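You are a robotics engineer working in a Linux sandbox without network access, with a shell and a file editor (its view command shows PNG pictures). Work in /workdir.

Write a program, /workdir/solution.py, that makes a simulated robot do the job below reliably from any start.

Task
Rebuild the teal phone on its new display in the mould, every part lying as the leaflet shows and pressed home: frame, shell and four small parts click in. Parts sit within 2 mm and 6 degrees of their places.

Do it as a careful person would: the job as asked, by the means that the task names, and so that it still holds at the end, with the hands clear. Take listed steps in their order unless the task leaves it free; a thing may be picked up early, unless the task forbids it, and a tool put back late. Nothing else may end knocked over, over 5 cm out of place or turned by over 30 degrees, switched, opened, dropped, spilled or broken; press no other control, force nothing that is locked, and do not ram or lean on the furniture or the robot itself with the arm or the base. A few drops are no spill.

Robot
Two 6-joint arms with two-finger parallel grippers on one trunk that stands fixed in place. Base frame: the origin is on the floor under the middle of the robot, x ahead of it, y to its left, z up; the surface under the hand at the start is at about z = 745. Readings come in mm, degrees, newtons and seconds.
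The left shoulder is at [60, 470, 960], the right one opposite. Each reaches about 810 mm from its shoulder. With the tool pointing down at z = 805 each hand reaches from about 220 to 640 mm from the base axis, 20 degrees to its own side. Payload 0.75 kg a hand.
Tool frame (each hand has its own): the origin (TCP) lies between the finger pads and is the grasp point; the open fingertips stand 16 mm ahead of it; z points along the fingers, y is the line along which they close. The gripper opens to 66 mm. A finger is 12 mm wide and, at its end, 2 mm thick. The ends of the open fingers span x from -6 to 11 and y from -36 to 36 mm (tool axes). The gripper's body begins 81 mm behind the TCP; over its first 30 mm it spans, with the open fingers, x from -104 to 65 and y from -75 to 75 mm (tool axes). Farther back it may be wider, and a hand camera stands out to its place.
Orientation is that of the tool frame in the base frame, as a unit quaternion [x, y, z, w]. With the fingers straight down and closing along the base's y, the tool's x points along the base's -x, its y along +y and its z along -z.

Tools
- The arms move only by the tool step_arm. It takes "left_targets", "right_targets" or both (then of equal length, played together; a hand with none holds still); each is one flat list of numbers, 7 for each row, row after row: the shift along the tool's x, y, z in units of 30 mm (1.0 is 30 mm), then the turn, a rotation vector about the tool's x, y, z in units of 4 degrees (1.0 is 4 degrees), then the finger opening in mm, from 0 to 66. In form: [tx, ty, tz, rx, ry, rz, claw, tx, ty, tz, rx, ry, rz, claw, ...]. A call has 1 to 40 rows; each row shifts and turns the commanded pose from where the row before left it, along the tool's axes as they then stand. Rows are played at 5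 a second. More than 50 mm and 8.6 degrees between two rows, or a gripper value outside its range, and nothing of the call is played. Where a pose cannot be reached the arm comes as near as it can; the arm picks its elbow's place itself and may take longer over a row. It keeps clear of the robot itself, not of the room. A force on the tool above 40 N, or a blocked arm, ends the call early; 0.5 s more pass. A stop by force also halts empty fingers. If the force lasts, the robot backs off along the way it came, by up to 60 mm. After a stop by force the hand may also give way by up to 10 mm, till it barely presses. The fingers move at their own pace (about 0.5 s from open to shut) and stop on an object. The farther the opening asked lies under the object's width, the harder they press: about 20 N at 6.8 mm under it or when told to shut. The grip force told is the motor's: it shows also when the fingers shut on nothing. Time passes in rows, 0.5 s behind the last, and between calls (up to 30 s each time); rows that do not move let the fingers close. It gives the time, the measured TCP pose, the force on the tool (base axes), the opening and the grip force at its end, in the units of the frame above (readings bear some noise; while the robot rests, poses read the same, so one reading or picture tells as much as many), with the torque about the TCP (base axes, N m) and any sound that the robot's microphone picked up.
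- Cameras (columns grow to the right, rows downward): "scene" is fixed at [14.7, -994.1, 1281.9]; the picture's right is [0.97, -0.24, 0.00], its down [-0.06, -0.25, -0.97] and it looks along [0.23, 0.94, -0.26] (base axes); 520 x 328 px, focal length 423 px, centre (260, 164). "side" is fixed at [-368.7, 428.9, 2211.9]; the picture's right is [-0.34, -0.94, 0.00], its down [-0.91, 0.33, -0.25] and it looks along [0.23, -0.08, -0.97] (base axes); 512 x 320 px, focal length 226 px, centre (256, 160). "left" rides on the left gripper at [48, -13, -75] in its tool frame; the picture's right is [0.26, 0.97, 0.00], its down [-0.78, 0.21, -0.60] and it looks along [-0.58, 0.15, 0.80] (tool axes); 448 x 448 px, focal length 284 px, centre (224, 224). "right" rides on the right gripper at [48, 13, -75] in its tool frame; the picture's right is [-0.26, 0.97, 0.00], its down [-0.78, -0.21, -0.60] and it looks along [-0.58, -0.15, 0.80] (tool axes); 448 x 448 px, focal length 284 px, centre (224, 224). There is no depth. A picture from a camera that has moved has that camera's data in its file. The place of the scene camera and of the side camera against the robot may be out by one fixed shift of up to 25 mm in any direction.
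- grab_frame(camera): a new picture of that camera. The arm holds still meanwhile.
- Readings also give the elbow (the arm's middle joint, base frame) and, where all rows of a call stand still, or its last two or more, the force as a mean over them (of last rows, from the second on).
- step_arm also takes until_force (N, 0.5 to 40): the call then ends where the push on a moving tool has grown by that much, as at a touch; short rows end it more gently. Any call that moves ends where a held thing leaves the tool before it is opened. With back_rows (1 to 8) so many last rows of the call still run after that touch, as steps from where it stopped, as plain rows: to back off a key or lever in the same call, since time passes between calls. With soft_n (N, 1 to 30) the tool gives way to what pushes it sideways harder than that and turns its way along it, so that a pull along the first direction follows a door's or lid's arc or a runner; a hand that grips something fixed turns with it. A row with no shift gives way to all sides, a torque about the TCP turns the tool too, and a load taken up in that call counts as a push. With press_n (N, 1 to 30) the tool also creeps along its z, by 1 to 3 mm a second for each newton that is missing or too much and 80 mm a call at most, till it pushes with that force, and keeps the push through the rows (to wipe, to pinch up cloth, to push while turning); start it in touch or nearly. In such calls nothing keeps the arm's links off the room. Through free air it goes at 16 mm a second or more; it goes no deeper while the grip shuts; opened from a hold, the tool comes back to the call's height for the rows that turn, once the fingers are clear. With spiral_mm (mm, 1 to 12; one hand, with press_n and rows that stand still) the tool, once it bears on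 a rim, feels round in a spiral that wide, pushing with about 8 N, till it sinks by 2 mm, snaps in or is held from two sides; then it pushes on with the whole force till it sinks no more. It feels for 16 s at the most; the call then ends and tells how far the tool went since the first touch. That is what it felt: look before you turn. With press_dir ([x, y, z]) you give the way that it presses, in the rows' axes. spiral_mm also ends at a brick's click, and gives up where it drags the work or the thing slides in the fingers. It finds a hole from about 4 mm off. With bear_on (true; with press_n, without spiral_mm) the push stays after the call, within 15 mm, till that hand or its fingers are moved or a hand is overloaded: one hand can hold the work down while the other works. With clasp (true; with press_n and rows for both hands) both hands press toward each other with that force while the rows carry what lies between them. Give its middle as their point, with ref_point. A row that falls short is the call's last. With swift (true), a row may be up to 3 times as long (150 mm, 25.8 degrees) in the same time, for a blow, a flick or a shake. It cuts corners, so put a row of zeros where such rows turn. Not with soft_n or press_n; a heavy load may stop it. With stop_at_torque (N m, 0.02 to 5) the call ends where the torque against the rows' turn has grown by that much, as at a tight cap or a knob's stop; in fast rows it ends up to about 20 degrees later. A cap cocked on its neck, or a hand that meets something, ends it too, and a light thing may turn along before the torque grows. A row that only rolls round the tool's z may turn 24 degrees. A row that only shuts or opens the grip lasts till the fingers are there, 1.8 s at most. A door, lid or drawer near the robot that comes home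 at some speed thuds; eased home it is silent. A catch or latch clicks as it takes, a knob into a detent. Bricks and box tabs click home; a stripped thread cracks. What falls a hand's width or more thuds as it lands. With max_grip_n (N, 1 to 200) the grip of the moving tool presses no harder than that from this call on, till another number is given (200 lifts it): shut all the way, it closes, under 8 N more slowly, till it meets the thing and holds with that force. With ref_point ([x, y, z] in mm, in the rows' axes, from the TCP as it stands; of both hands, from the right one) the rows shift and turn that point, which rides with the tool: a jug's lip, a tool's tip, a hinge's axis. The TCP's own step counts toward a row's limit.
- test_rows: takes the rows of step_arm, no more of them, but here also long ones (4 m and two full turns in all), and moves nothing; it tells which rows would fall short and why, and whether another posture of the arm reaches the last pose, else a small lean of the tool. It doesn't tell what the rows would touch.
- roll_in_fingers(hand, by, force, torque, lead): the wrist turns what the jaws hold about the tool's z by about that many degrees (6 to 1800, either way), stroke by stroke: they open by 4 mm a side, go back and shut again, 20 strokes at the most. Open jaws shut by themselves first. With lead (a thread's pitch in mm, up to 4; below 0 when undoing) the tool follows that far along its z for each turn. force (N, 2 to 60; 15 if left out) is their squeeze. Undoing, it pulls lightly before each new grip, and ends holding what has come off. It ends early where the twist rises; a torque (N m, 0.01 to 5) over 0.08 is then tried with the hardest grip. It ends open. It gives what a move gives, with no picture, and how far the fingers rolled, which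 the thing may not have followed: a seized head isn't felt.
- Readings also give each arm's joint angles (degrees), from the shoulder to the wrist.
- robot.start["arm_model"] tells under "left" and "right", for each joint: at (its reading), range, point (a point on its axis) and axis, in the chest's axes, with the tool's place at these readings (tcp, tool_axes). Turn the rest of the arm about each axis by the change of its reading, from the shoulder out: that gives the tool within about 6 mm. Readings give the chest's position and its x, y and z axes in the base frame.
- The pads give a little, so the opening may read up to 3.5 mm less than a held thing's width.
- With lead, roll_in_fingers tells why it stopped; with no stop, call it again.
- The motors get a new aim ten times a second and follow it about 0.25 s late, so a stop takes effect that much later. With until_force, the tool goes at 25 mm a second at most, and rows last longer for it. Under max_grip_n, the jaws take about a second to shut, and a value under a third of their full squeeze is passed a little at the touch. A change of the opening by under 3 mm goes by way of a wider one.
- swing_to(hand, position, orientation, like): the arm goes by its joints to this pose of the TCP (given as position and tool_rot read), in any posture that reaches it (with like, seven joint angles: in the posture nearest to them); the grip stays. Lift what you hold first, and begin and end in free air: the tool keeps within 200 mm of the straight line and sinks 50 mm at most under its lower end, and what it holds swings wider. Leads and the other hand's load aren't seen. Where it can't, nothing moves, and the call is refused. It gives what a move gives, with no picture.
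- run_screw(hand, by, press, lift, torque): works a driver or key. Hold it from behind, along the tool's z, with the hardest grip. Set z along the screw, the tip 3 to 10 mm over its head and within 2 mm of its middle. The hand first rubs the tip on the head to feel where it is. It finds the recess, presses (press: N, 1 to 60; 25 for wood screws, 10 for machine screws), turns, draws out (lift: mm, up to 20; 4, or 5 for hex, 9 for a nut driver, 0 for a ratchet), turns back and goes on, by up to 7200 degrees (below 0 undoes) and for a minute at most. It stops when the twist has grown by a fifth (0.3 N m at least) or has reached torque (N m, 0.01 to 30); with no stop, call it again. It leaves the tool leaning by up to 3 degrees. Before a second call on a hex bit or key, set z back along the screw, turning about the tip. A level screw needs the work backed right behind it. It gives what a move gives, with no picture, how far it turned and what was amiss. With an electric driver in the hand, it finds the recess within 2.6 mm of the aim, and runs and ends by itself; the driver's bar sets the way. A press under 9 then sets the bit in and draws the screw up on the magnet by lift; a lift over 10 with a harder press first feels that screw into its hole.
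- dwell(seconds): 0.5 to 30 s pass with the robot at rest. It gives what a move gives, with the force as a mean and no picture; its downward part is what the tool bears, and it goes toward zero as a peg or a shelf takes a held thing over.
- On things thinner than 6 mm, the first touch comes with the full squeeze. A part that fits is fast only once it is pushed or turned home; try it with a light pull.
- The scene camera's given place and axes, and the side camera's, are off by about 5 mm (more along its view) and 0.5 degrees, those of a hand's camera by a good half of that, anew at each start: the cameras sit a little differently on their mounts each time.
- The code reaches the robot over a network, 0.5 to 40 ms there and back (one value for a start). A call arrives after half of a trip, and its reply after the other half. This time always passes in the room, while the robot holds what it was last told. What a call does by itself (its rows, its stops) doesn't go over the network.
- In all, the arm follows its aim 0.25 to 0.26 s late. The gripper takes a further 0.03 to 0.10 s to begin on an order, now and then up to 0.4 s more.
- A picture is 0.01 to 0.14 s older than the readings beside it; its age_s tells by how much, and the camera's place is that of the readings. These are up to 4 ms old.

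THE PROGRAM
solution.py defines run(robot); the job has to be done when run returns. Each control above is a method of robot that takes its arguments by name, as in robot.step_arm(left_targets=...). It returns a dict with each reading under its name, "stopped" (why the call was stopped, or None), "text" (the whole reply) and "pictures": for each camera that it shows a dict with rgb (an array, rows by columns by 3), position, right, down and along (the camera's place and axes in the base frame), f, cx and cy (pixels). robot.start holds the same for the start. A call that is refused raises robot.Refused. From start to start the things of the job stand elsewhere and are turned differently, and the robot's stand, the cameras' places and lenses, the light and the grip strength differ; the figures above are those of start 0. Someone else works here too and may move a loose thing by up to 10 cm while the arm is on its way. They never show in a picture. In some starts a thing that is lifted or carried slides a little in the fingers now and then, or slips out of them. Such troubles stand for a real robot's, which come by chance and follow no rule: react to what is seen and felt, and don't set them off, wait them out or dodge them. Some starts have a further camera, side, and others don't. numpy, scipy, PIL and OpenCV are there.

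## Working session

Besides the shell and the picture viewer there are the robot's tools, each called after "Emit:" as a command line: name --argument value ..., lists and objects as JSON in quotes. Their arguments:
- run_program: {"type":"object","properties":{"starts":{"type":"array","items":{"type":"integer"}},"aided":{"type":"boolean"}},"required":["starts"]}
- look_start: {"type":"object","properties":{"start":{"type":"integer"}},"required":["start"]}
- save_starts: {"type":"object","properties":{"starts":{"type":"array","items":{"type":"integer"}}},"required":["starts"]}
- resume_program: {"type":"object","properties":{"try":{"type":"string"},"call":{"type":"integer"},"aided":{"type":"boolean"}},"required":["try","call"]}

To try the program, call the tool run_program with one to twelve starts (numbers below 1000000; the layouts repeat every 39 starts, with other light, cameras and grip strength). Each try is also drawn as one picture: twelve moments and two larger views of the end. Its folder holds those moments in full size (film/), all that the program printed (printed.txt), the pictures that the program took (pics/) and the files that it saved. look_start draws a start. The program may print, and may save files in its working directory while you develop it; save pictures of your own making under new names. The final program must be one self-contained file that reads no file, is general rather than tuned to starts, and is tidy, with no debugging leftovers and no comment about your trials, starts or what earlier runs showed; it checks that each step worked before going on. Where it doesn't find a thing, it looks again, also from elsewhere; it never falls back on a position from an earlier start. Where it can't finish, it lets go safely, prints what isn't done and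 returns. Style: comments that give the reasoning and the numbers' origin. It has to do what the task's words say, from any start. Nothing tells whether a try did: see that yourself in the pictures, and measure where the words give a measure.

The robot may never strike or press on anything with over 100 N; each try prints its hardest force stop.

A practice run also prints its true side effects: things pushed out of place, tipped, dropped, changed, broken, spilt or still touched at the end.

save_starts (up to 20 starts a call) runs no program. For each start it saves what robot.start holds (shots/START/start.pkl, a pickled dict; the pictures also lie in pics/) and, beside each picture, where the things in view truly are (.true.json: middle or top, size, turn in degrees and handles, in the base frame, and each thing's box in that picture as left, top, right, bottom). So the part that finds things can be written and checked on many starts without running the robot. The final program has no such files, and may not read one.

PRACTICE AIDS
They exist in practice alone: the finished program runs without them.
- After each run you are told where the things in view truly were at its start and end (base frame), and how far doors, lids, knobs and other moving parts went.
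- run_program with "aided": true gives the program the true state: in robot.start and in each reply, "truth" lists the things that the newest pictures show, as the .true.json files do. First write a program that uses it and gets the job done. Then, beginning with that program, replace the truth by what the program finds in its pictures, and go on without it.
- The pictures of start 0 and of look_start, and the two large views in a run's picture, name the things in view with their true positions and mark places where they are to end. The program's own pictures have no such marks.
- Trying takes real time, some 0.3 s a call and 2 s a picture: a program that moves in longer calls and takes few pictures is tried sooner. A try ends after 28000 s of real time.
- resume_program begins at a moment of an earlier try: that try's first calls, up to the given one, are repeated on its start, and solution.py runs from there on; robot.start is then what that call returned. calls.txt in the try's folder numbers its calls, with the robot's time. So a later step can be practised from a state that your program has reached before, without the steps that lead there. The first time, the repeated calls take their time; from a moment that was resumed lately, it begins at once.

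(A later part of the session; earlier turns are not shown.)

```bash
cd /workdir && sed -n 1,380p src/h_job.py
```

```text
# ---------------------------------------------------------------- the job

# The steps in the leaflet's order.
# host, at: what a part lies on, and where. yaw: 0 or 180 grips across its width, 90 along its length.
# depth: how far the fingertips stay over its underside (enough to clear the pockets' 1.1 mm rims, where it is thick enough).
# lead: the height over its place at which it meets its guides. stop: the height down to which it goes freely while held.
# reads: how high over its place it measures when it is home, since the camera finds rounded edges a little low.
Step = namedtuple('Step', 'part host at yaw depth lead stop reads clicks')
STEPS = [Step('display', 'mould', (0, 0, 23), 0, -1.4, 4.5, 0, -0.55, False),
         Step('frame', 'mould', (0, 0, 25.05), 0, -0.9, 3.5, 1.3, -0.8, True),
         Step('vib', 'frame', (-55.4, 18.6, 1.2), 180, 1.8, 1.1, 0, -0.55, False),
         Step('selfie', 'frame', (-55.4, -15, 1.5), 180, 1.7, 1.1, 0, -0.2, False),
         Step('ear', 'frame', (-55.4, 2.2, 1), 90, 1.7, 1.1, 0, 0.1, False),
         Step('main', 'frame', (-34.35, 0, 1), 180, -0.6, 3.5, 2, 0.05, False),
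         Step('shield', 'main', (-3, -9, 1.25), 180, 0.5, 2.3, 2.3, -0.05, True),
         Step('cam', 'main', (-5.1, 14.05, 1.1), 90, 1.4, 0.8, 0, -0.15, True),
         Step('charge', 'frame', (49.55, 2.1, 1.3), 0, 1.8, 3.2, 0, -0.15, False),
         Step('speaker', 'frame', (49.7, -18.5, 1.4), 90, 2, 1.1, 0, -0.1, True),
         Step('jack', 'frame', (52.3, 20.05, 1.3), 0, 2, 1.1, 0, -0.05, False),
         Step('batt', 'frame', (8.8, 0, 1.5), 0, 2, 1.1, 0, -0.3, False),
         Step('shell', 'frame', (0, 0, 1.5), 0, 2, 3, 1, -0.6, True),
         Step('glass', 'shell', (-39.5, 14, 6.55), 180, 1.1, 0.8, 0, -0.25, True)]

# Neither hand reaches both the module rest and the mould where they stand, so both are slid here for the work.
WORK = dict(mould=flat(285, -38, TABLE, -90), modules=flat(440, -280, TABLE, -90))
EXPECTED = dict(panels=(500, 340), mould=(530, 120), modules=(500, -130))  # where to look first

# The charging board's edges end too near the next pockets' rims, so it is held by the outer end of its socket.
SOCKET = Slab(7.3, -2.1, 5, 8.2, 0, 0.8, 3.35, METAL)
TURN = (40, -48)  # the leans, one way and the other, at which the gripper's body still clears the table by about 8 mm

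# tool: its pose in the part's axes. proper: whether the part can be put in its place while so held.
# over_table: how high the fingertips then are over the bare table, if that is what the part lies on.
Grasp = namedtuple('Grasp', 'tool width opening proper over_table')


def grasps(step, block):
    """The ways to grip a part from above, each with its drawback as a number and how far it may be raised."""
    slab = block.slab if block else SOCKET if step.part == 'charge' else SHAPES[step.part][0]
    depth = 0.4 * slab.z1 if block else step.depth
    for swivel, drawback in ((0, 0), (-180, 1), (90, 3), (-90, 3))[:2 if slab is SOCKET else 4]:
        yaw = step.yaw + swivel
        length, width = slab.plan[2:4][::-1 if yaw % 180 else 1]
        square = swivel % 180 == 0 or REPEATS.get(step.part, 180) < 180
        # Beside an obstacle, a small part can be taken with no more than the pads' edges on its middle.
        for shift in (0, -0.23 * length, 0.23 * length) + (-4, 4) * int(length < 14):
            for gap in (6, 4.5) if slab is SOCKET else (12, 8, 6, 4.5):
                if width + gap < 68:
                    tool = gripping(flat(*slab.plan[:2], 0, yaw) @ flat(x=shift), 0, depth)
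                    proper = square and abs(shift) < length / 4
                    # The fingertips must catch at least the last 0.7 mm of the part's flank.
                    yield (Grasp(tool, width, min(width + gap, 66), proper and not block, depth - slab.z0),
                           drawback + 6 * abs(shift) / length + 8 / gap + 3 * (not proper),
                           (1.95 if step.part == 'frame' else slab.z1) - 0.7 - depth)


@cache
def quarter_turns(slab, on_side):
    """The ways to grip a block with a leaning hand, each with the tool's pose that sets it down a quarter turned."""
    sides, height, ways = np.array(slab.plan[2:4]), slab.z1, []
    for yaw in (0,) if on_side else sorted((0, 180, 90, -90), key=lambda yaw: sides[::-1 if yaw % 180 else 1][0]):
        length, width = sides[::-1 if yaw % 180 else 1]
        # The fingertips are 10 mm wide. Their low corner goes this far short of the block's middle, so that the
        # pads still cover the middle, and the block hangs nearly down to the table when the other corner is the low one.
        short, lean = np.clip(0.55 * height, 1.5, 4), np.radians(TURN[0])
        tool = gripping(flat(yaw=yaw) @ flat(x=short - 5 * np.cos(lean)), 0, 5 * np.sin(lean), TURN[0])
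        hanging = max(short + length / 2 - 5 * np.sin(np.radians(-TURN[1])), 5 * np.sin(np.radians(-TURN[1])))
        ways.append((Grasp(tool, width, width + 14, False, 0), gripping(flat(yaw=yaw), 0, hanging, TURN[1])))
    return ways


class Job:
    def __init__(self, robot):
        self.bench, self.left, self.right = Bench(), Hand(robot, 'left'), Hand(robot, 'right')
        self.busy, self.done = None, []
        self.home = {}  # where each station that has been slid stood before
        self.arranged = False  # whether the mould and the module rest stand at their places of work
        self.gripped = None  # the held part's pose in the tool when it was gripped, or last seen to have slid
        self.proper = False  # whether the held part can be put in its place as it is held
        self.last = None  # where the part in work was last known to be
        self.misses = 0  # how often that part has been found beside or over its place
        self.trim = np.zeros(2)  # how far beside its place it is aimed, as these misses have taught
        self.snags = 0  # how often in a row the fingers have caught on something else as they closed on it
        self.mended = 0  # how many of the clips heard to spring open have been seen to

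    def use(self, hand):
        """Only one hand is over the work at a time; the other waits far to its own side."""
        if self.busy not in (hand, None):
            self.busy.travel(pose((330, -420 * self.busy.mirror, 950), DOWN))
        self.busy = hand
        return hand

    def persist(self, action, *arguments, tries=4):
        """Repeat an action that meets with trouble, each time from free air."""
        for tries_left in range(tries - 1, -1, -1):
            try:
                return action(*arguments)
            except Trouble as trouble:
                log('TROUBLE', action.__name__, trouble)
                print(f'Trouble: {trouble}.')
                self.back_off()
                if not tries_left:
                    raise Stuck(str(trouble)) from None

    def back_off(self):
        hand = self.busy
        with suppress(Trouble):
            if not hand.part and hand.opening > hand.grip + 3:  # it still grips the mould, or a part that it was about to lift
                hand.fingers(hand.opening + 10)
        with suppress(Trouble):
            hand.swing(flat(z=max(15, TABLE + 70 - hand.tip[2])) @ hand.pose)

    def calibrate(self, hand):
        """Learn how the camera sits on the hand from the fingers, against a background that shows them well."""
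        for x, y in ((350, 400), (430, 330), (330, 250)):
            self.use(hand).swing(pose((x, -y * hand.mirror, 950), DOWN))
            views = []
            for opening in (40, 66):
                hand.fingers(opening)
                views.append(hand.look())
            if hand.calibrate(views) > 0.75:
                return

    def find(self, hand, station):
        """Locate a station anew, and note if someone has moved it from its place of work."""
        before = hand.place.get(station, flat(*EXPECTED[station]))
        self.bench.locate(self.use(hand), station, before[:2, 3], EXPECTED[station])
        if station in WORK and norm((hand.place[station] - before)[:2, 3]) > 35:
            self.arranged = False
            self.left.unsure.add('mould')

    def prepare(self):
        for hand in (self.right, self.left):
            self.persist(self.calibrate, hand)
        for hand, station in ((self.left, 'panels'), (self.right, 'modules')):
            self.persist(self.find, hand, station)
        self.left.unsure.add('mould')

    def arrange(self):
        """Bring the module rest and the mould to their places of work."""
        self.bring(self.right, 'modules', WORK['modules'], 20)
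        self.bring(self.left, 'mould', WORK['mould'], 12)
        self.right.place['mould'] = self.left.place['mould']
        self.right.loosen('mould', 15, 6, 3)
        self.right.unsure.add('mould')
        self.arranged = True

    def bring(self, hand, station, goal, tolerance):
        """Slide a station until it stands within so many mm, and degrees, of goal. Gives how far off it stays."""
        for tries_left in range(4, -1, -1):
            if station in hand.unsure:
                self.find(hand, station)
            off = inv(goal) @ hand.place[station]
            error = max(norm(off[:2, 3]), abs(yaw_of(off)))
            if error < tolerance or not tries_left:
                return error
            if station == 'mould' and self.done:
                self.shove(off)
            else:
                self.slide(hand, station, goal)

    def shove(self, off):
        """Push the mould, which stands so in its goal's axes, along one of these. It goes sideways near the robot.

        The open fingers push on its base: a pull on the phone would spring the clips."""
        axis = max((0, 1) if off[1, 3] < 0 else (1, 0), key=lambda k: min(abs(off[k, 3]), 8))
        back = np.sign(off[axis, 3]) * np.eye(2)[axis]
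        most = abs(off[axis, 3]) * np.where(back, 1, 0.2)  # a fifth aside, its middle still stays between the fingers' tracks
        motion = inv(off) @ flat(*off[:2, 3] - np.clip(off[:2, 3], -most, most), off[2, 3])
        edge = back * SHAPES['mould'][0].plan[2:4] / 2

        def tools(hand, yaw, lean):  # the fingers' flanks meet the base when their tips' middle is 7 mm from it
            return [gripping(place @ flat(*edge + gap * back), yaw, 6, lean)
                    for place, gap in ((hand.place['mould'], 16), (hand.place['mould'] @ motion, 7))]

        def merit(plan):
            hand, (start, end) = plan[0], tools(*plan)
            free = reliefs[hand].is_free(start, 66, 2)
            return min(hand.spare(start), hand.spare(end), 30) - abs(plan[2]) / 5 if free else 0

        reliefs = {hand: self.bench.relief(hand, None) for hand in (self.left, self.right)}
        plan = max(product(reliefs, (90 * axis, 90 * axis + 180), range(-20, 21, 5)), key=merit)
        if merit(plan) < 5:
            log('NO SHOVE', off[:2, 3])
            return
        hand = self.use(plan[0])
        if 'mould' in hand.unsure:
            self.find(hand, 'mould')
        hand.grip = 66
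        hand.travel(flat(z=50) @ tools(*plan)[0])
        self.bench.watch(hand, 'mould')
        start, end = tools(*plan)
        hand.run_in(start, 14)
        left = hand.creep(start)
        log('shove', hand.side, plan[1:], merit(plan), off[:2, 3], yaw_of(off), left)
        for either in reliefs:
            either.unsure.add('mould')
        if left > 2:
            raise Trouble('something is in the way beside the mould')
        hand.plough(end, 2)
        hand.rise(50)
        for either in reliefs:
            either.place['mould'] = either.place['mould'] @ motion

    def slide(self, hand, station, goal):
        """Slide a station over the table: a rest by the fingertips' friction on a bare spot, the heavier mould by its pad."""
        handle, yaw, span = dict(modules=((48, -52, 4.3), 90, 0), panels=((0, -45, 4.1), 90, 0),
                                 mould=((-20, 0, 17.5), 0, 44))[station]

        def tool(place, lean):
            return gripping(place @ flat(*handle), yaw, 0, lean)

        start = self.use(hand).place[station]
        goal = flat(*goal[:2, 3], start[2, 3], yaw_of(goal))
        lean = max(range(-40, 41, 5), key=lambda a: min(30, *(hand.spare(tool(p, a)) for p in (start, goal))) - abs(a) / 10)
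        hand.grip = opening = span + 14 if span else 30
        hand.travel(hand.above(tool(start, lean), 40))
        self.bench.confirm(hand, station)
        start = hand.place[station]
        self.home.setdefault(station, start)
        hand.run_in(tool(start, lean), 20)
        self.bench.confirm(hand, station)
        start = hand.place[station]
        left = hand.creep(tool(start, lean), 0 if span else -3)
        hand.relax()
        log('slide', station, lean, left)
        if left > (2 if span else 4):
            raise Trouble(f'something is in the way on the {NAMES[station]}')
        hand.unsure.add(station)
        if span:
            hand.fingers(0)
            if abs(hand.opening - span) > 3:
                hand.fingers(opening)
                raise Trouble('the mould was not gripped')
        hand.haul(flat(*goal[:2, 3], start[2, 3], yaw_of(goal)) @ inv(start), 2 if span else 4)
        hand.fingers(opening)
        hand.rise(40)
        self.bench.locate(hand, station, goal[:2, 3], start[:2, 3])
        log('now', station, hand.place[station][:3, 3], yaw_of(hand.place[station]), hand.bias)

    def seat(self, step):
        """A part's place in the mould's axes."""
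        return self.bench.parts['mould'].get(step.host, np.eye(4)) @ flat(*step.at)

    def offset(self, step):
        """The pose of a part on the mould in the axes of its place."""
        return inv(self.seat(step)) @ self.bench.parts['mould'][step.part]

    def error(self, step):
        """How far a part's middle lies beside its place, and how far it is turned."""
        off = self.offset(step)
        return norm(off[:2, 3]), abs(wrap(yaw_of(off), REPEATS.get(step.part, 360)))

    def is_near_seat(self, step):
        if step.part not in self.bench.parts['mould'] or step.part in self.bench.blocks:
            return False
        return norm(self.offset(step)[:3, 3]) < 5 and self.error(step)[1] < 15

    def choose_grasp(self, hand, step, place, relief):
        """The best grasp for which the fingers have room, raised as far as the ground demands; None if there is none."""
        # A small part propped on its pocket's rim is gripped as deep as if it were home, or its low side would slip out.
        choices, near = [], self.is_near_seat(step)
        sink = np.clip(self.offset(step)[2, 3], 0, 1) if near and radius(step.part) < 14 else 0
        for grasp, drawback, headroom in grasps(step, self.bench.blocks.get(step.part)):
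            lift = max(-sink, -relief.room(place @ grasp.tool, grasp.opening, grasp.width))
            if lift < headroom and hand.spare(place @ grasp.tool) > 10:
                if near or self.snags:  # opened wide, a finger may come down outside the frame and catch on its rim
                    drawback += abs(grasp.opening - grasp.width - 6) / 3
                lift = min(lift + 0.3 * self.snags, headroom)
                over_table = grasp.over_table + lift if relief.is_on_table(place) else None
                choices.append((drawback + 2 * lift, grasp._replace(tool=flat(z=lift) @ grasp.tool, over_table=over_table)))
        return min(choices, key=lambda choice: choice[0])[1] if choices else None

    def choose_turn(self, hand, block, place, relief, margin):
        """A quarter turn for a block on the bare table, if there is room and reach for one with so many mm to spare."""
        for grasp, release in quarter_turns(block.slab, block.on_side) if relief.is_on_table(place) else ():
            if all(relief.is_free(tool, grasp.opening, margin) and hand.spare(tool) > 15 + 2 * margin
                   for tool in (place @ grasp.tool, place @ release)):
                return grasp, release
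        return None

    def fetch(self, hand, step):
        """Bring a part from wherever it lies to just over its place, or else one stage nearer to that."""
        bench, part = self.bench, step.part
        lying, block = bench.parts[bench.station_of(part)], bench.blocks.get(part)
        if radius(part) < 14 and tilt_of(lying[part]) < (25 if self.is_near_seat(step) else 12):  # the fingers will square it
            lying[part] = level(lying[part])
        if self.is_near_seat(step) and self.aside(step) < 2.5:
            self.trim = np.clip(self.trim - 0.35 * self.offset(step)[:2, 3], -0.6, 0.6)
            log('AGAIN', part, self.trim)
        place, relief = bench.pose_of(hand, part), bench.relief(hand, part)
        self.last = place
        quarter = block and self.choose_turn(hand, block, place, relief, 3)
        if quarter:
            return self.turn_over(hand, part, place, *quarter)
        grasp = self.choose_grasp(hand, step, place, relief)
        log('grasp', part, *(() if grasp is None else (carry(grasp.tool, TIP), yaw_of(grasp.tool), *grasp[1:])))
        if part == 'charge' and grasp and self.is_near_seat(step) and self.offset(step)[2, 3] < 0.6 and self.misses % 4:
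            return self.straighten(hand, step, grasp)
        clearings = (spot for spot in relief.clearings(part, place, 12) if hand.spare(gripping(spot, 0)) > 15)
        if not grasp:
            goals = (spot for spot in clearings if spot[2, 3] < corners(part, place)[:, 2].min() + 2)
        elif grasp.proper:
            goals = iter([hand.place['mould'] @ self.seat(step)])
        elif block:
            yaws = sorted(range(-180, 180, 15), key=lambda yaw: abs(wrap(yaw - yaw_of(place))))
            goals = (goal for spot in islice(clearings, 0, None, 3) if relief.is_on_table(spot)
                     for goal in (flat(*spot[:3, 3], yaw) for yaw in yaws)
                     if self.choose_turn(hand, block, goal, relief, 10) and hand.spare(goal @ grasp.tool) > 25)
        else:
            goals = (spot for spot in clearings if hand.spare(spot @ grasp.tool) > 15)
        goal = next(goals, None)
        if goal is None:
            raise Stuck('there is no room on the table')
        log('goal', goal[:3, 3], yaw_of(goal))
        route = relief.route(part, place, goal, hand.shoulder)
        bench.survey(hand, part, route)
        if not grasp:
            return self.pull_clear(hand, part, place, goal)
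        self.pick(hand, part, grasp)
        hand.rise(9)
        self.convey(hand, goal, route, relief)
        if not grasp.proper:
            self.lay_down(hand, goal @ inv(hand.held))

    def straighten(self, hand, step, grasp):
        """Turn a board back that has been shoved against its pins. It jams on them, so lifting it would lift the phone."""
        self.pick(hand, step.part, grasp)
        hand.plough(hand.place['mould'] @ self.seat(step) @ inv(level(hand.tool @ hand.held)) @ hand.tool, 0.3)
        self.let_go(hand, step)

    def turn_over(self, hand, part, place, grasp, release):
        """Turn a part by a quarter where it lies: from its back onto its side, or from there face up."""
        log('turn', part, place[:3, 3], yaw_of(place), yaw_of(grasp.tool), hand.joints(place @ grasp.tool), hand.joints(place @ release))
        self.bench.survey(hand, part, np.array([place[:2, 3]] * 2))
        self.pick(hand, part, grasp)
        hand.rise(9)
        hand.travel(hand.above(place @ release, 24), TABLE + 35)
        self.lay_down(hand, place @ release)

    def pull_clear(self, hand, part, place, goal):
        """Slide a part that can't be gripped a little way towards a clearing, with the fingertips on its lower side."""
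        body = self.bench.shape(part)[0]
        downhill = -place[2, :2] / (norm(place[2, :2]) + 0.03)
        spot = carry(place, np.r_[0.3 * downhill * body.plan[2:4], body.z1])
        tools = [gripping(flat(*spot), yaw) for yaw in range(-180, 180, 15)]
        points = np.array([carry(tool, fingers_and_body(0, 0)) for tool in tools])
        room = np.minimum(points[..., 2] - self.bench.relief(hand, part).at(points), 3).sum(1)
        touch = tools[np.argmax(room + [min(hand.spare(tool), 60) for tool in tools])]
        hand.travel(hand.above(touch, 30), TABLE + 45)
        hand.fingers(0)
        hand.run_in(touch, 14)
        left, way = hand.creep(touch, -4), (goal - place)[:2, 3]
        log('pull', part, hand.tip - spot, hand.bearing(), way)
        hand.relax()
        if abs(left) < 3:  # else it isn't the part that the fingertips are on
            place = flat(*way * min(1, 30 / norm(way))) @ place
            hand.haul(flat(*way * min(1, 30 / norm(way))), 3)
        hand.rise(30)
        raise Astray('it had to be pulled clear', place)

    def lay_down(self, hand, tool):
        """Set the held part on level ground, with the tool about so posed, to be gripped anew."""
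        hand.go(hand.above(tool, 24))
        hand.run_in(tool, 12)
        hand.creep(tool, -4)
        log('laid', hand.tip - carry(tool, TIP), hand.free, hand.bearing())
        hand.relax()
        part, place, hand.part = hand.part, hand.tool @ hand.held, None
        hand.fingers(hand.opening + 12)
        hand.rise(30)
        if part in self.bench.blocks:
            place = place @ self.bench.blocks[part].inside
        # On its side, a part is hard to find and to tell front from back, so what is known of it is best kept.
        if not (60 < tilt_of(place) < 120 and self.bench.verify(hand, part, place)):
            raise Astray('it has been laid down, to be gripped anew', place)

    def set_aside(self, hand):
        """Lay a part that can't be put in its place on a clearing, however it sits in the fingers."""
```

```bash
cd /workdir && sed -n 380,722p src/h_job.py; cat src/i_run.py
```

```text
        """Lay a part that can't be put in its place on a clearing, however it sits in the fingers."""
        relief, near = self.bench.relief(hand, None), flat(*-80 * hand.outward(hand.tip)) @ level(hand.tool @ hand.held)
        for spot in relief.clearings(hand.part, near, 12):
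            tool = gripping(flat(*spot[:3, 3]), yaw_of(hand.tool) + 180, 2)
            if spot[2, 3] < relief.table + 6 and hand.spare(tool) > 25:
                hand.travel(hand.above(tool, 24), TABLE + 50, 25)
                return self.lay_down(hand, tool)
        raise Stuck('there is no room on the table')

    def pick(self, hand, part, grasp):
        """Close the fingers on a part. If they stop at its thickness, not its width, it has toppled onto its side."""
        bench = self.bench
        station = bench.station_of(part)
        lying = bench.parts[station]

        def goal():
            return bench.pose_of(hand, part) @ grasp.tool

        def check(doubted=False):
            view, known = bench.watch(hand, station, bench.corners_of(hand, part) if doubted else None)
            wide = doubted and grasp.over_table is not None  # away from the stations, the hand knows less well where it is
            at, fit = bench.measure([view], station, part, lying[part], LYING * (1 + 3 * wide), (14,) * wide + (7, 3, 2))
            if fit.share > 0.3:
                lying[part] = at
            # A stray may hardly show against what it lies on; then the grip will tell.
            if not bench.finds and not known and fit.share < 0.6:
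                hand.unsure.add(station)
                raise Trouble(f'the {NAMES[station]} is not where it was')
            if not bench.finds and fit.share <= 0.3:
                raise Astray('it is not where it was', bench.pose_of(hand, part))

        hand.grip = grasp.opening
        hand.travel(hand.above(goal(), 28), TABLE + 45, max_grip_n=200)
        check(True)
        hand.run_in(goal(), 14)
        check()
        if grasp.over_table is not None:  # the table's height is known to only 1.5 mm, so it is felt for
            higher = hand.creep(goal(), -grasp.over_table - 3.5) + grasp.over_table
            log('felt', higher, hand.free, hand.bearing())
            lying[part] = flat(z=np.clip(higher, -3, 3)) @ lying[part]
            if grasp.over_table > 0.5:
                hand.relax()
                hand.rise(24)
                hand.run_in(goal(), 14)
            check()
        left = hand.creep(goal(), 0.15)
        if hand.bearing() < 2.5 or left > 2.5:  # else the fingertips are on what the part lies on, and best stay there
            hand.relax()
        log('at part', part, twist(inv(goal()) @ hand.tool), left, hand.bearing())
        hand.fingers(0, 8)
        if hand.bearing() > 0:
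            hand.relax()
        narrow = hand.opening < grasp.width - 1.8  # the pads give by up to 1.5 mm
        toppled = narrow and max(SHAPES[part][0].z1 - 1, 2.5) < hand.opening < 2 * half_size(part)[2] + 0.7
        if narrow and not toppled or hand.opening > grasp.width + 1.5:
            log('MISSED', hand.opening)
            self.snags = self.snags + 1 if hand.opening > grasp.width else 0
            hand.fingers(grasp.opening)
            hand.rise(30)
            raise Astray('the fingers have missed it', bench.pose_of(hand, part))
        bench.watch(hand, station, bench.corners_of(hand, part))
        # The fingers centre and square the part; only its place along them and its pitch are as it lay.
        off = twist(inv(hand.tool) @ goal()) * (1, 0, 1, 0, 1, 0)
        hand.part, hand.held, hand.span = part, untwist(off) @ inv(grasp.tool), hand.opening
        self.gripped, self.proper, self.snags = hand.held, grasp.proper and not toppled, 0
        del lying[part]
        bench.combed.clear()
        log('gripped', hand.opening - grasp.width, off[::2])

    def convey(self, hand, goal, route, relief):
        """Carry the held part along a route, 8 mm over whatever lies beneath, so that a slip is only a short fall."""
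        start = hand.tool @ hand.held
        waist, *_, wrist = hand.joints(goal @ inv(hand.held)) - hand.joints(hand.tool)
        swivel = waist - wrist + wrap(yaw_of(goal) - yaw_of(start) - waist + wrist)  # the way round that the wrist allows
        count = 4 * int(np.ceil(max(length_of(route) / 20, abs(swivel) / 12, 1))) + 1
        places = [flat(*point, 0, yaw_of(start) + swivel * k) for point, k in zip(along(route, count), np.linspace(0, 1, count))]
        ground = [relief.under(hand.part, place, 8).max() for place in places]
        for k in range(0, count, 4):
            place = flat(z=max(ground[max(k - 4, 0):k + 5]) + 8) @ places[k]
            hand.go(place @ inv(hand.held))
            hop(self, hand, k, count, place)

    def check_grip(self, hand, view):
        """See in a picture taken at the mould how the held part sits in the fingers."""
        tool = inv(hand.place['mould']) @ hand.tool
        axes = np.kron(np.eye(2), self.gripped[:3, :3].T)
        (firm, as_gripped), (slid, as_slid) = (
            self.bench.measure([view], 'mould', hand.part, tool @ self.gripped, axes @ leeway @ axes.T)
            for leeway in (spread(0.3, 0.1, 0.2, 0.3, 1, 0.3), spread(3, 0.1, 2, 0.3, 6, 0.3)))
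        # A looser fit always gains a few edge points by chance; only a clear gain means that the part has slid (down).
        if as_slid.share > 0.5 and as_slid.count > 1.3 * as_gripped.count + 4 and (slid - tool @ self.gripped)[2, 3] < 1:
            hand.held = self.gripped = inv(tool) @ slid
            log('SLID', hand.part)
        elif as_gripped.share > 0.5:
            hand.held = inv(tool) @ firm

    def put(self, hand, step):
        """Set the held part into its place. A landing is good to about 0.5 mm, so it may take a few."""
        def goal(height=0):
            return hand.place['mould'] @ self.seat(step) @ flat(*self.trim, height) @ inv(hand.held)

        def miss():
            return (inv(goal() @ hand.held) @ hand.tool @ hand.held)[:3, 3]

        clicks = self.clicks()
        hand.travel(hand.above(goal(step.lead), 26), TABLE + 40, 25)
        for tries_left in range(4, -1, -1):
            self.check_grip(hand, self.bench.confirm(hand, 'mould'))
            hand.run_in(goal(step.lead), 14)
            self.check_grip(hand, self.bench.confirm(hand, 'mould'))
            hand.creep(goal(step.lead))
            log('at lead', step.part, miss(), hand.bearing())
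            # The shield has no guides, and is let go just over its clips: let go under load, they can take before it is down.
            if self.clicks() == clicks and step.stop < step.lead:
                hand.creep(goal(), -1, False)
            log('down', miss(), hand.bearing())
            hand.relax()
            log('relaxed', miss(), hand.bearing())
            self.check_grip(hand, self.bench.watch(hand, 'mould')[0])
            aside, high = np.abs(miss()[:2]).max(), miss()[2] - step.stop
            log('seen', miss(), truth(step.part))
            in_guides = aside < 1 and high < 0.6 and step.stop < step.lead
            if self.clicks() > clicks or aside < 0.4 or in_guides or not tries_left:
                break
            hand.rise(24)
        self.let_go(hand, step)

    def let_go(self, hand, step):
        hand.part = None
        hand.fingers(hand.span + (4 if hand.span < 20 else 7))  # any wider, they would shove a small part's neighbours
        log('opened', hand.opening - hand.span)
        self.bench.parts['mould'][step.part] = self.seat(step)
        hand.rise(22)

    def clicks(self):
        """How many clips hold, by ear."""
        return sum(hand.snaps - hand.pops for hand in (self.left, self.right))

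    def inspect(self, hand, step, least=0.4):
        """Measure a part in the mould from four sides; at least this share of its edges must show. Tells whether it is home."""
        lying, seat, tools, views = self.bench.parts['mould'], hand.place['mould'] @ self.seat(step), [], []
        for yaw in (0, 90, 180, 270):
            leaning = (gripping(seat, yaw, 0, lean) @ flat(12, 0, -22 - radius(step.part) / 2) for lean in (-24, -16, -8, 0))
            tools += islice((tool for tool in leaning if hand.spare(tool) > 25
                             and clears_platform(carry(tool, fingers_and_body(66, 66)))), 1)
        hand.grip, wrist = 66, hand.joints(hand.tool)[5]
        for tool in sorted(tools, key=lambda tool: -wrist * hand.joints(tool)[5]):
            hand.travel(tool, TABLE + 45)
            views.append(self.bench.confirm(hand, 'mould', self.bench.corners_of(hand, step.part)))
        lying.pop(step.part)
        if lying:
            self.bench.follow_phone(views)
        seat = lying[step.part] = self.seat(step)
        at, fit = self.bench.measure(views, 'mould', step.part, seat, PROPPED)
        if fit.share < least:
            raise Astray('it is not to be seen at its place', hand.place['mould'] @ seat)
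        lying[step.part] = flat(z=-step.reads) @ at
        log('INSPECT', step.part, fit.share, twist(inv(seat) @ at), self.aside(step), len(views), truth(step.part))
        # Propped on a rim, its middle is 0.55 mm high, and on its clips 1.1 mm; the measure is good to about 0.1 mm.
        # If it keeps measuring just too high, it is the measure that is off.
        limit = (0.55 if step.clicks else 0.32) + 0.05 * max(self.misses - 4, 0)
        home = self.offset(step)[2, 3] + 0.4 * max(self.aside(step) - 0.65, 0) < limit
        if home:
            lying[step.part] = flat(*at[:2, 3], seat[2, 3], yaw_of(at))
        return home

    def aside(self, step):
        """How far a part's corners lie beside their places."""
        return np.abs((corners(step.part, self.offset(step)) - corners(step.part, np.eye(4)))[:, :2]).max()

    def press(self, hand, step, most):
        """Press on a part's middle with the shut fingertips. More than some 10 N would spring a clip again."""
        top = max(slab.z1 for slab in SHAPES[step.part] if not slab.wall and norm(slab.plan[:2]) < 1)
        spot = gripping(level(self.bench.parts['mould'][step.part]), step.yaw - 180, top)
        hand.grip = 66
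        hand.travel(hand.above(hand.place['mould'] @ spot, 28), TABLE + 45)
        self.bench.confirm(hand, 'mould')
        goal = hand.place['mould'] @ spot
        hand.fingers(0)
        hand.run_in(goal, 10)
        sounds = hand.sounds
        hand.creep(goal, -3)
        log('touch', step.part, hand.tip - carry(goal, TIP), hand.bearing())
        if hand.sounds == sounds:
            hand.push(most)
        hand.relax()
        hand.rise(22)

    def nudge(self, hand, step):
        """Shove a propped part off its pocket's rim, by closing the fingers lightly round its place. Tells if they could."""
        body, off, relief = SHAPES[step.part][0], self.offset(step)[:2, 3], self.bench.relief(hand, step.part)
        axis = np.abs(off).argmax()
        width, way = body.plan[2 + axis], -np.sign(off) * (np.arange(2) == axis)

        def goal(yaw, further=0):  # a little beyond the place, where the pocket's far wall stops the part
            return gripping(hand.place['mould'] @ self.seat(step) @ flat(*(0.25 + further) * way), yaw, step.depth)

        choices = [(yaw, width + gap) for gap in (7, 9, 11) for yaw in step.yaw + np.array([0, -90, 90, -180])
                   if (yaw % 180 == 0) == axis and abs(off[axis]) + 1.5 < gap / 2 and width + gap < 66
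                   and relief.room(goal(yaw), width + gap, width) > 0 and hand.spare(goal(yaw)) > 25]
        if not choices or not 0 < step.depth < body.z1 or abs(off[1 - axis]) > 2.5:
            return False
        (yaw, hand.grip), further = choices[0], 0
        hand.travel(hand.above(goal(yaw), 28), TABLE + 45)
        for _ in range(3):
            self.bench.confirm(hand, 'mould')
            hand.run_in(goal(yaw, further), 14)
            self.bench.confirm(hand, 'mould')
            left = hand.creep(goal(yaw, further), 0.15)
            hand.relax()
            beyond = (hand.tip - carry(goal(yaw), TIP)) @ hand.place['mould'][:3, :2] @ way
            log('NUDGE', step.part, way, hand.grip - width, left, beyond, truth(step.part))
            if step.depth + left < body.z1 - 0.35 and -0.35 < beyond < 0.6:
                hand.fingers(width - 1)
                log('pinched', hand.opening - width)
                hand.fingers(width + 5)
                hand.rise(22)
                return True
            further -= 0.6 * np.clip(beyond, -1, 1)
            hand.rise(24)
        return False

    def settle(self, hand, step, clicks):
        """See whether a part at its place is home, pressing it if it has clips, until so many clips hold."""
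        for presses in range(1 + 3 * step.clicks):
            if presses:
                self.press(hand, step, 6.5 + 1.2 * presses)
            home, clipped = self.inspect(hand, step), step.clicks and self.clicks() >= clicks
            # A clipped part can't be taken out again. And a click may have been cancelled out by another clip's springing.
            if clipped and presses or home and (clipped or presses == 3 * step.clicks):
                at = self.bench.parts['mould'][step.part]
                self.bench.parts['mould'][step.part] = flat(*at[:2, 3], self.seat(step)[2, 3], yaw_of(at))
                return True
            if not (home or clipped) and self.aside(step) > (0.7 if presses else 1.5):
                break
        self.misses += 1
        print(f'The {NAMES[step.part]} is not home yet.')
        return False

    def mend(self, hand):
        """A clip has been heard to spring open, which needn't show: press each part that has clips, gently at first."""
        pops, clipped = self.left.pops + self.right.pops, [step for step in STEPS if step.clicks and self.is_near_seat(step)]
        for most in (5, 8):
            for step in reversed(clipped[4:] or clipped):  # the shell covers the first four
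                if self.clicks() < len(clipped):
                    log('MEND', step.part)
                    self.press(hand, step, most)
        self.mended = pops
        print(f'A clip sprang open; now {self.clicks()} of {len(clipped)} hold.')

    def search(self, hand, part):
        """Find a part that has gone astray, and list it with the nearest station. Gives the hand that can reach it."""
        bench, other = self.bench, self.left if hand is self.right else self.right
        if bench.seek(hand, part, self.last, 9.5) or bench.comb(hand, part, self.last):
            return hand
        if bench.comb(self.use(other), part, self.last):
            return other
        if bench.seek(self.use(hand), part, self.last, 1):
            return hand
        raise Stuck(f'the {NAMES[part]} was not found')

    def fit(self, step):
        """Do one step of the leaflet, and see that it is done."""
        bench, part = self.bench, step.part
        hand = self.left if part in WAITING['panels'] else self.right
        clicks, troubles = self.clicks() + step.clicks, 0
        self.misses, self.trim, bench.finds, bench.combed = 0, np.zeros(2), [], set()
        deadline = self.busy.time + 1800  # some twenty times what a step takes when all goes well
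        for _ in takewhile(lambda _: self.busy.time < deadline, range(50)):
            try:
                if not self.arranged and not hand.part:
                    self.arrange()
                elif self.use(hand).unsure:
                    self.find(hand, min(hand.unsure))
                elif hand.part and (troubles > 2 or not self.proper or not self.arranged):
                    self.set_aside(hand)
                elif hand.part:
                    self.put(hand, step)
                elif self.mended < self.left.pops + self.right.pops:
                    self.mend(hand)
                elif part in self.done:
                    break
                elif not bench.station_of(part):
                    hand = self.search(hand, part)
                elif self.is_near_seat(step) and self.settle(hand, step, clicks):
                    self.done.append(part)
                    print('The {} is home, {:.1f} mm and {:.1f} degrees off.'.format(NAMES[part], *self.error(step)))
                elif not (self.is_near_seat(step) and self.misses % 3 and self.nudge(hand, step)):
                    self.reach_for(hand, step)
                    self.fetch(hand, step)
                    troubles = 0
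            except Trouble as trouble:
                log('TROUBLE', part, type(trouble).__name__, trouble.place[:3, 3] if isinstance(trouble, Astray) else trouble)
                print(f'Trouble with the {NAMES[part]}: {trouble}.')
                troubles += 1
                if isinstance(trouble, Astray):
                    self.last = trouble.place
                stray = bench.finds and not hand.part and part not in self.done
                if isinstance(trouble, Astray) or troubles > 2 and stray:  # it may be a false find
                    troubles = 0
                    for lying in bench.parts.values():
                        lying.pop(part, None)
                self.back_off()
        if part not in self.done:
            raise Stuck(f'the {NAMES[part]} could not be fitted')

    def review(self):
        """Before the shell covers them, see that no small part has since been jolted out of its place."""
        for step in (step for step in STEPS if not step.clicks and radius(step.part) < 20):
            with suppress(Trouble):
                self.inspect(self.use(self.right), step, 0.25)  # its neighbours now hide some of its edges
                beside, turned = self.error(step)
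                if beside < 1.8 and turned < 5.5 and self.offset(step)[2, 3] < 0.8:  # the task's bounds, less the measure's error
                    continue
            print(f'The {NAMES[step.part]} may have left its place.')
            self.done.remove(step.part)
            self.fit(step)

    def reach_for(self, hand, step):
        """Get ready to fetch a part: pull its rest nearer if need be, and look at the mould, which a panel will hide."""
        station, lying = self.bench.station_of(step.part), self.bench.pose_of(hand, step.part)
        short = 60 - hand.spare(gripping(level(lying), step.yaw, 30))
        if short > 5 and station == 'panels' and self.bench.parts[station][step.part][2, 3] > 3:
            self.slide(hand, station, flat(*-(short + 15) * hand.outward(lying[:3, 3])) @ hand.place[station])
        if step.part in ('display', 'shell', 'glass') and station != 'mould':
            hand.travel(hand.above(gripping(hand.place['mould'] @ self.seat(step), step.yaw), 60), TABLE + 80)
            self.bench.confirm(hand, 'mould')

    def finish(self):
        """Let go of whatever is held, slide the stations back to where they stood, and take the hands clear."""
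        if self.busy.part:
            with suppress(Trouble, Stuck):
                self.set_aside(self.busy)
        for station, hand in (('panels', self.left), ('mould', self.left), ('modules', self.right)):
            if station in self.home:
                home = self.home[station]  # at the very end of the arm's reach, it stops a little short
                short = np.clip(norm((home[:3, 3] - hand.shoulder)[:2]) - 600, 0, 20)
                with suppress(Stuck):
                    if self.persist(self.bring, hand, station, flat(*-short * hand.outward(home[:3, 3])) @ home, 22) < 30:
                        continue
                print(f'Not done: the {NAMES[station]} is not back at its place.')
        with suppress(Stuck):
            self.persist(self.use, None)


def run(robot):
    job = Job(robot)
    try:
        job.prepare()
        for step in STEPS:
            if step.part == 'shell':
                job.review()
            job.fit(step)
    except Exception as reason:  # whatever has stopped the work, the hands must still let go and get clear
        missing = ', '.join(NAMES[step.part] for step in STEPS if step.part not in job.done)
        print(f'Stopped: {reason!r}. Not done: {missing}.')
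    job.finish()
    if len(job.done) == len(STEPS):
        sprung = job.clicks() < sum(step.clicks for step in STEPS)
        print('Not done: a clip has sprung open again.' if sprung else 'The phone is rebuilt, and all its clips hold.')
```

```bash
cd /workdir && cat src/b_arm.py; sed -n 1,60p src/d_things.py; cat x17.py
```

```text
# ---------------------------------------------------------------- the arms

# Link lengths and joint ranges as robot.start['arm_model'] gives them; all joints are counted as on the right arm.
UPPER_ARM, FOREARM, HAND = np.array([59.55, 0, 300]), 300, 199.7
LOWEST, HIGHEST = np.array([-175, -104, 2, -175, -105, -175]), np.array([175, 70, 178, 175, 126, 175])
STIFFNESS = np.array([1.5, 4.6, 3.9, 0.3, 0.8, 0.2])  # N m for each degree that a joint trails its command
STICTION = np.array([0.13, 0.87, 0.3, 0.1, 0.15, 0.15])  # degrees that its command must lead before a joint turns
DOWN = turn((0, 180, 0))


class Trouble(Exception):
    """A step can't be finished as planned."""


class Astray(Trouble):
    """The part in work has slipped or isn't where it was; place is its last known pose."""

    def __init__(self, why, place):
        super().__init__(why)
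        self.place = place


class Stuck(Exception):
    """A step can't be finished at all."""


class Arm:
    """One arm as its readings tell it, and the pose it was last commanded to."""

    def __init__(self, robot, side):
        self.robot, self.side = robot, side
        self.mirror = 1 if side == 'right' else -1
        self.shoulder = np.array(robot.start['chest position']) + (60, -470 * self.mirror, 0)
        self.grip, self.snaps, self.pops = 66, 0, 0  # how often a clip has been heard to take, and to spring open
        self.part = self.held = self.span = None  # the part in the fingers, its pose in the tool, and the opening then
        self.note(robot.start)
        self.command = self.pose

    def note(self, reply):
        name = self.side + '_'
        self.pose = pose(reply[name + 'position'], Rotation.from_quat(reply[name + 'tool_rot']).as_matrix())
        self.force, self.opening, self.time = np.array(reply[name + 'contact_force']), reply[name + 'opening'], reply['t']
        self.listen(reply)

    def listen(self, reply):
        heard = ' '.join(line for line in reply['text'].split('\n') if line.startswith('heard'))
        self.snaps, self.pops = self.snaps + heard.count('snap'), self.pops + heard.count('pop')

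    @property
    def sounds(self):
        return self.snaps + self.pops

    def order(self, control, **arguments):
        """Make a move, take in the reply, and raise what went wrong."""
        try:
            reply = control(**arguments)
        except self.robot.Refused as refusal:
            self.command = self.pose
            raise Trouble(str(refusal)) from None
        self.note(reply)
        stopped = reply.get('stopped') or ''
        if stopped:
            self.command = self.pose
        if self.part and ('left the tool' in stopped or self.opening < self.span - 2.5):
            self.part = None
            raise Astray('it has slipped out of the fingers', self.pose @ self.held)
        if stopped and 'left the tool' not in stopped:
            raise Trouble(stopped)

    def forward(self, joints):
        """The tool's pose at these joint angles."""
        upper = pose(self.shoulder, turn((0, 0, joints[0])) @ turn((0, joints[1], 0)))
        wrist = pose((0, 0, FOREARM), Rotation.from_euler('ZYZ', joints[3:], degrees=True).as_matrix())
        return upper @ pose(UPPER_ARM, turn((0, joints[2], 0))) @ wrist @ flat(z=HAND)

    def gearing(self, joints, point):
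        """How the tool shifts at this point, and turns, for a degree of each joint."""
        back = inv(self.forward(joints)) @ pose(point)
        return np.array([twist(pose(-point) @ self.forward(joints + k) @ back) * 100 for k in np.eye(6) / 100]).T

    def joints(self, tool):
        """Joint angles for a tool pose, elbow up."""
        wrist = tool[:3, 3] - HAND * tool[:3, 2] - self.shoulder
        upper, crank = norm(UPPER_ARM), np.arctan2(UPPER_ARM[0], UPPER_ARM[2])
        cosine = (wrist @ wrist - upper ** 2 - FOREARM ** 2) / (2 * upper * FOREARM)
        if cosine > 1:
            raise Trouble('out of reach')
        bend = np.arccos(cosine)
        rise = np.arctan2(norm(wrist[:2]), wrist[2]) - np.arctan2(FOREARM * np.sin(bend), upper + FOREARM * cosine)
        waist, shoulder, elbow = np.degrees([np.arctan2(wrist[1], wrist[0]), rise - crank, bend + crank])
        forearm = turn((0, 0, waist)) @ turn((0, shoulder + elbow, 0))
        return np.r_[waist, shoulder, elbow, Rotation.from_matrix(forearm.T @ tool[:3, :3]).as_euler('ZYZ', degrees=True)]

    def weightless(self, joints):
        """The command that holds the joints at these angles with no help from their friction."""
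        upper, fore, hand = np.sin(np.radians([joints[1] + 11, joints[1] + joints[2], joints[1] + joints[2] + joints[4]]))
        return joints - (0, 1.6 * upper, 0.42 * fore, 0, 0.3 * hand, 0)  # degrees that each link sags when level

    def spare(self, tool):
        """How far (mm) the wrist stays within the arm's stretch; small too where a joint nears its end."""
        stretch = norm(UPPER_ARM) + FOREARM - norm(tool[:3, 3] - HAND * tool[:3, 2] - self.shoulder)
        if stretch <= 0:
            return stretch
        joints = self.joints(tool)
        return min(stretch, 4 * min((joints - LOWEST).min(), (HIGHEST - joints).min(), joints[4] - 8))

    def outward(self, point):
        """The level direction from the shoulder to a point."""
        way = (point - self.shoulder) * (1, 1, 0)
        return way / norm(way)

    def play(self, poses, **options):
        """Command these poses, a row each."""
        rows = []
        for step in poses:
            rows += [*twist(inv(self.command) @ step) / (30, 30, 30, 4, 4, 4), self.grip]
            self.command = step
        for k in range(0, len(rows), 7 * 40):
            self.order(self.robot.step_arm, **{self.side + '_targets': [float(x) for x in rows[k:k + 7 * 40]]}, **options)

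    def line(self, goal, pace=45):
        """Rows along a straight line from the present command, at most pace mm and 7 degrees each."""
        start = self.command
        change, wrist = inv(start) @ goal, self.joints(goal)[5] - self.joints(start)[5]
        roll = np.degrees(np.arctan2(change[1, 0] - change[0, 1], change[0, 0] + change[1, 1]))
        roll = wrist + wrap(roll - wrist)  # the way round that keeps the last joint in its range
        shift, tilt = goal[:3, 3] - start[:3, 3], turn_of(goal @ flat(yaw=-roll) @ inv(start))
        count = int(np.ceil(max(norm(shift) / pace, (norm(tilt) + abs(roll)) / 7.5, 1)))
        return [pose(start[:3, 3] + shift * k, turn(tilt * k) @ start[:3, :3] @ turn((0, 0, roll * k)))
                for k in np.arange(1, count + 1) / count]

    def swing(self, goal):
        """Go to a pose by the joints. This hits their angles several times more exactly than rows do."""
        like = np.insert(self.joints(goal) * (self.mirror, 1, 1, self.mirror, 1, self.mirror), 2, 0)
        self.command = goal
        self.order(self.robot.swing_to, hand=self.side, position=goal[:3, 3].tolist(), like=like.tolist(),
                   orientation=Rotation.from_matrix(goal[:3, :3]).as_quat().tolist())
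# ---------------------------------------------------------------- the things

# Sizes and colours are measured in close pictures of the hand cameras. Each thing's origin is the middle of its
# underside; a part's x points to the phone's foot.
GREEN, BLUE, BEIGE = (74, 115, 71), (90, 120, 145), (160, 154, 138)
METAL, GREY, DARK, BLACK = (170, 172, 170), (130, 132, 132), (54, 55, 55), (25, 25, 25)
RED, ORANGE, YELLOW, GOLD, TEAL = (132, 48, 43), (168, 105, 56), (192, 155, 48), (165, 138, 68), (44, 98, 104)
BOARD, NAVY, PALE, IVORY = (51, 90, 60), (50, 62, 102), (170, 173, 172), (185, 184, 167)


def mark(x, y, length, width, z, colour, radius=0, edges='t'):
    return Slab(x, y, length, width, radius, z, z, colour, edges=edges)


def disc(x, y, diameter, z, colour, edges='t'):
    return mark(x, y, diameter, diameter, z, colour, diameter / 2, edges)


SHAPES = dict(
    display=[Slab(0, 0, 128.2, 59, 7.1, 0, 1.3, BLACK, BLACK, edges='f'), mark(0, 0, 125.9, 56.4, 1.3, METAL, 5.7),
             mark(6, -4, 72.4, 8, 1.3, ORANGE), mark(51.3, 1, 18.2, 38.2, 1.3, (215, 140, 95)),
             mark(-33.2, -4, 6, 10.2, 1.3, YELLOW), mark(51.7, 10.1, 9, 12.1, 1.3, (70, 120, 170))],
    frame=[Slab(0, 0, 128.1, 59, 7, 0, 0.9, BLACK, BLACK), mark(0, 0, 120.1, 52.3, 0.9, GREY, 1),
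           mark(8.2, 0, 55.6, 52, 0.9, PALE, edges=''), mark(48.2, 0, 24.8, 52.4, 0.9, DARK),
           mark(-34.85, -9.1, 12, 13.1, 0.9, ORANGE), mark(-33.6, 18.35, 4.75, 5.15, 0.9, (160, 142, 40)),
           mark(8.5, 10.45, 36.2, 5.3, 0.9, (200, 204, 208)), mark(8.5, -10.45, 36.2, 5.3, 0.9, (200, 204, 208)),
           Slab(0, 0, 125.2, 55.85, 4.8, 0.9, 1.95, BLACK, BLACK, wall=1.7, edges='i')],
    shell=[Slab(0, 0, 127.9, 59, 7.1, 0, 6, TEAL, edges='tf'), disc(-39.5, 0.1, 4.1, 6, IVORY),
           disc(-39.5, 14, 13.7, 7.15, DARK)],
    vib=[Slab(0, 0, 8.3, 8.3, 4.15, 0, 3.3, METAL), disc(0, 0, 6.2, 3.7, (49, 85, 145))],
    ear=[Slab(0, 0, 6.6, 13.5, 0, 0, 2.85, METAL), mark(0, 0, 4, 10.9, 3.4, RED)],
    selfie=[Slab(0, 0, 8.1, 8.1, 0, 0, 2.85, (45, 45, 45)), disc(0, 0, 3, 4.6, (30, 36, 56))],
    jack=[Slab(0, 0, 13.5, 6.45, 0, 0, 4, IVORY, (150, 150, 135)), mark(5.55, 0, 2.35, 5.9, 4, DARK)],
    cam=[Slab(0, 0, 11, 11, 0, 0, 2.85, GOLD), Slab(0, 0, 8.15, 8.15, 4.075, 2.85, 4, (50, 50, 52), BLACK)],
    shield=[Slab(0, 0, 17.3, 25.2, 0, 0, 2, METAL), mark(0, 0, 11.95, 19.95, 2.35, ORANGE)],
    speaker=[Slab(0, 0, 18.9, 13, 0, 0, 4.2, (45, 45, 45)), mark(0, 0, 13, 9, 4.2, METAL)],
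    glass=[Slab(0, 0, 12, 12, 6, 0, 2.45, METAL), disc(0, 0, 10.6, 2.6, BLACK)],
    main=[Slab(0, 0, 27.8, 50.1, 0, 0, 1, BOARD, edges='tf'),
          disc(9.95, 21.05, 5.3, 1, (205, 180, 110)), disc(9.95, -21.05, 5.3, 1, (205, 180, 110)),
          disc(9.95, 21.05, 2.4, 1, DARK, ''), disc(9.95, -21.05, 2.4, 1, DARK, ''),
          Slab(-5.1, 14.05, 14.1, 14.1, 0, 1, 1.3, (140, 145, 120), wall=1.4, edges='ti'),
          Slab(10.2, 0, 3.2, 11.8, 0, 1, 2.4, DARK), Slab(-3, -9, 14.4, 22.25, 0, 1, 2.25, METAL),
          mark(-3.1, -3.5, 12.1, 9, 2.4, DARK), mark(-3.1, -14.2, 12.1, 9.45, 2.4, DARK)],
    charge=[Slab(0, 0, 19.9, 21.9, 0, 0, 0.8, NAVY, edges='tf'),
            disc(-6, 7.1, 5.6, 0.8, (190, 165, 105)), disc(-6, -6.9, 5.6, 0.8, (190, 165, 105)),
            disc(-6, 7.1, 2.6, 0.8, DARK, ''), disc(-6, -6.9, 2.6, 0.8, DARK, ''),
            Slab(0.2, 6.6, 3.4, 3.1, 0, 0.8, 1.7, GOLD), Slab(6.35, -2.1, 6.7, 8.2, 0, 0.8, 3.35, METAL)],
    batt=[Slab(0, 0, 52.9, 43.2, 0, 0, 4.55, (50, 50, 50)), mark(-22.5, 0, 7.3, 41.5, 4.55, YELLOW)],
    modules=[Slab(0, 0, 206, 204, 6, 0, 4.25, BLUE, edges='tf')],
    panels=[Slab(0, 0, 150, 262, 6, 0, 4.05, BEIGE, edges='tf')],
    mould=[Slab(0, 0, 176, 106, 6, 0, 13.6, METAL, (60, 85, 55)), Slab(0, 0, 116.2, 44.1, 0, 13.6, 22, RED, (35, 18, 15))],
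)

# Where the parts wait on their rests (the rests' own axes); all lie on pedestals whose tops are 13 mm up.
WAITING = dict(
    panels=dict(display=(0, -90), frame=(0, 0), shell=(0, 90)),
    modules=dict(vib=(-78, -78), ear=(-32, -78), selfie=(14, -78), jack=(66, -78), cam=(-78, -22), shield=(-26, -22),
                 speaker=(28, -22), glass=(80, -22), main=(-72, 56), charge=(-16, 56), batt=(58, 56)),
    mould={})
STATIONS = list(WAITING)
def run(robot):
  try:
    J=Job(robot);S={s.part:s for s in STEPS};STEPS[:]=[S[p] for p in('display','frame','charge','speaker')]
    try:
        J.prepare()
        for step in STEPS:J.fit(step);log('DONE',step.part)
        hand=J.right
        for k in range(3):
            goal=lambda:gripping(hand.place['mould']@J.seat(S['jack']),0,1.6)
            hand.grip=66;hand.travel(hand.above(goal(),28),TABLE+45);J.bench.confirm(hand,'mould');hand.fingers(6)
            hand.run_in(goal(),14);J.bench.confirm(hand,'mould');hand.creep(goal(),-1);hand.relax();hand.fingers(17+2*k);hand.rise(22)
            J.inspect(hand,S['charge'])
            if J.error(S['charge'])[1]>6:break
        log('REVIEW');t=CALLS[1];_use=Job.use
        def use(self,hand):
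            if CALLS[1]>t+330 and hand and not getattr(self,'over',0):self.over=1;raise Stuck('test time')
            return _use(self,hand)
        Job.use=use
        J.review()
    except Stuck as e:log('STUCK',repr(e))
    J.over=1;log('FINISH');J.finish();log('FINISHED',J.clicks(),len(J.done))
  except (Trouble,Stuck) as e:log('STUCK',repr(e))
  except Exception:
    import traceback;log('CRASH',traceback.format_exc())
  finally:dump()
```

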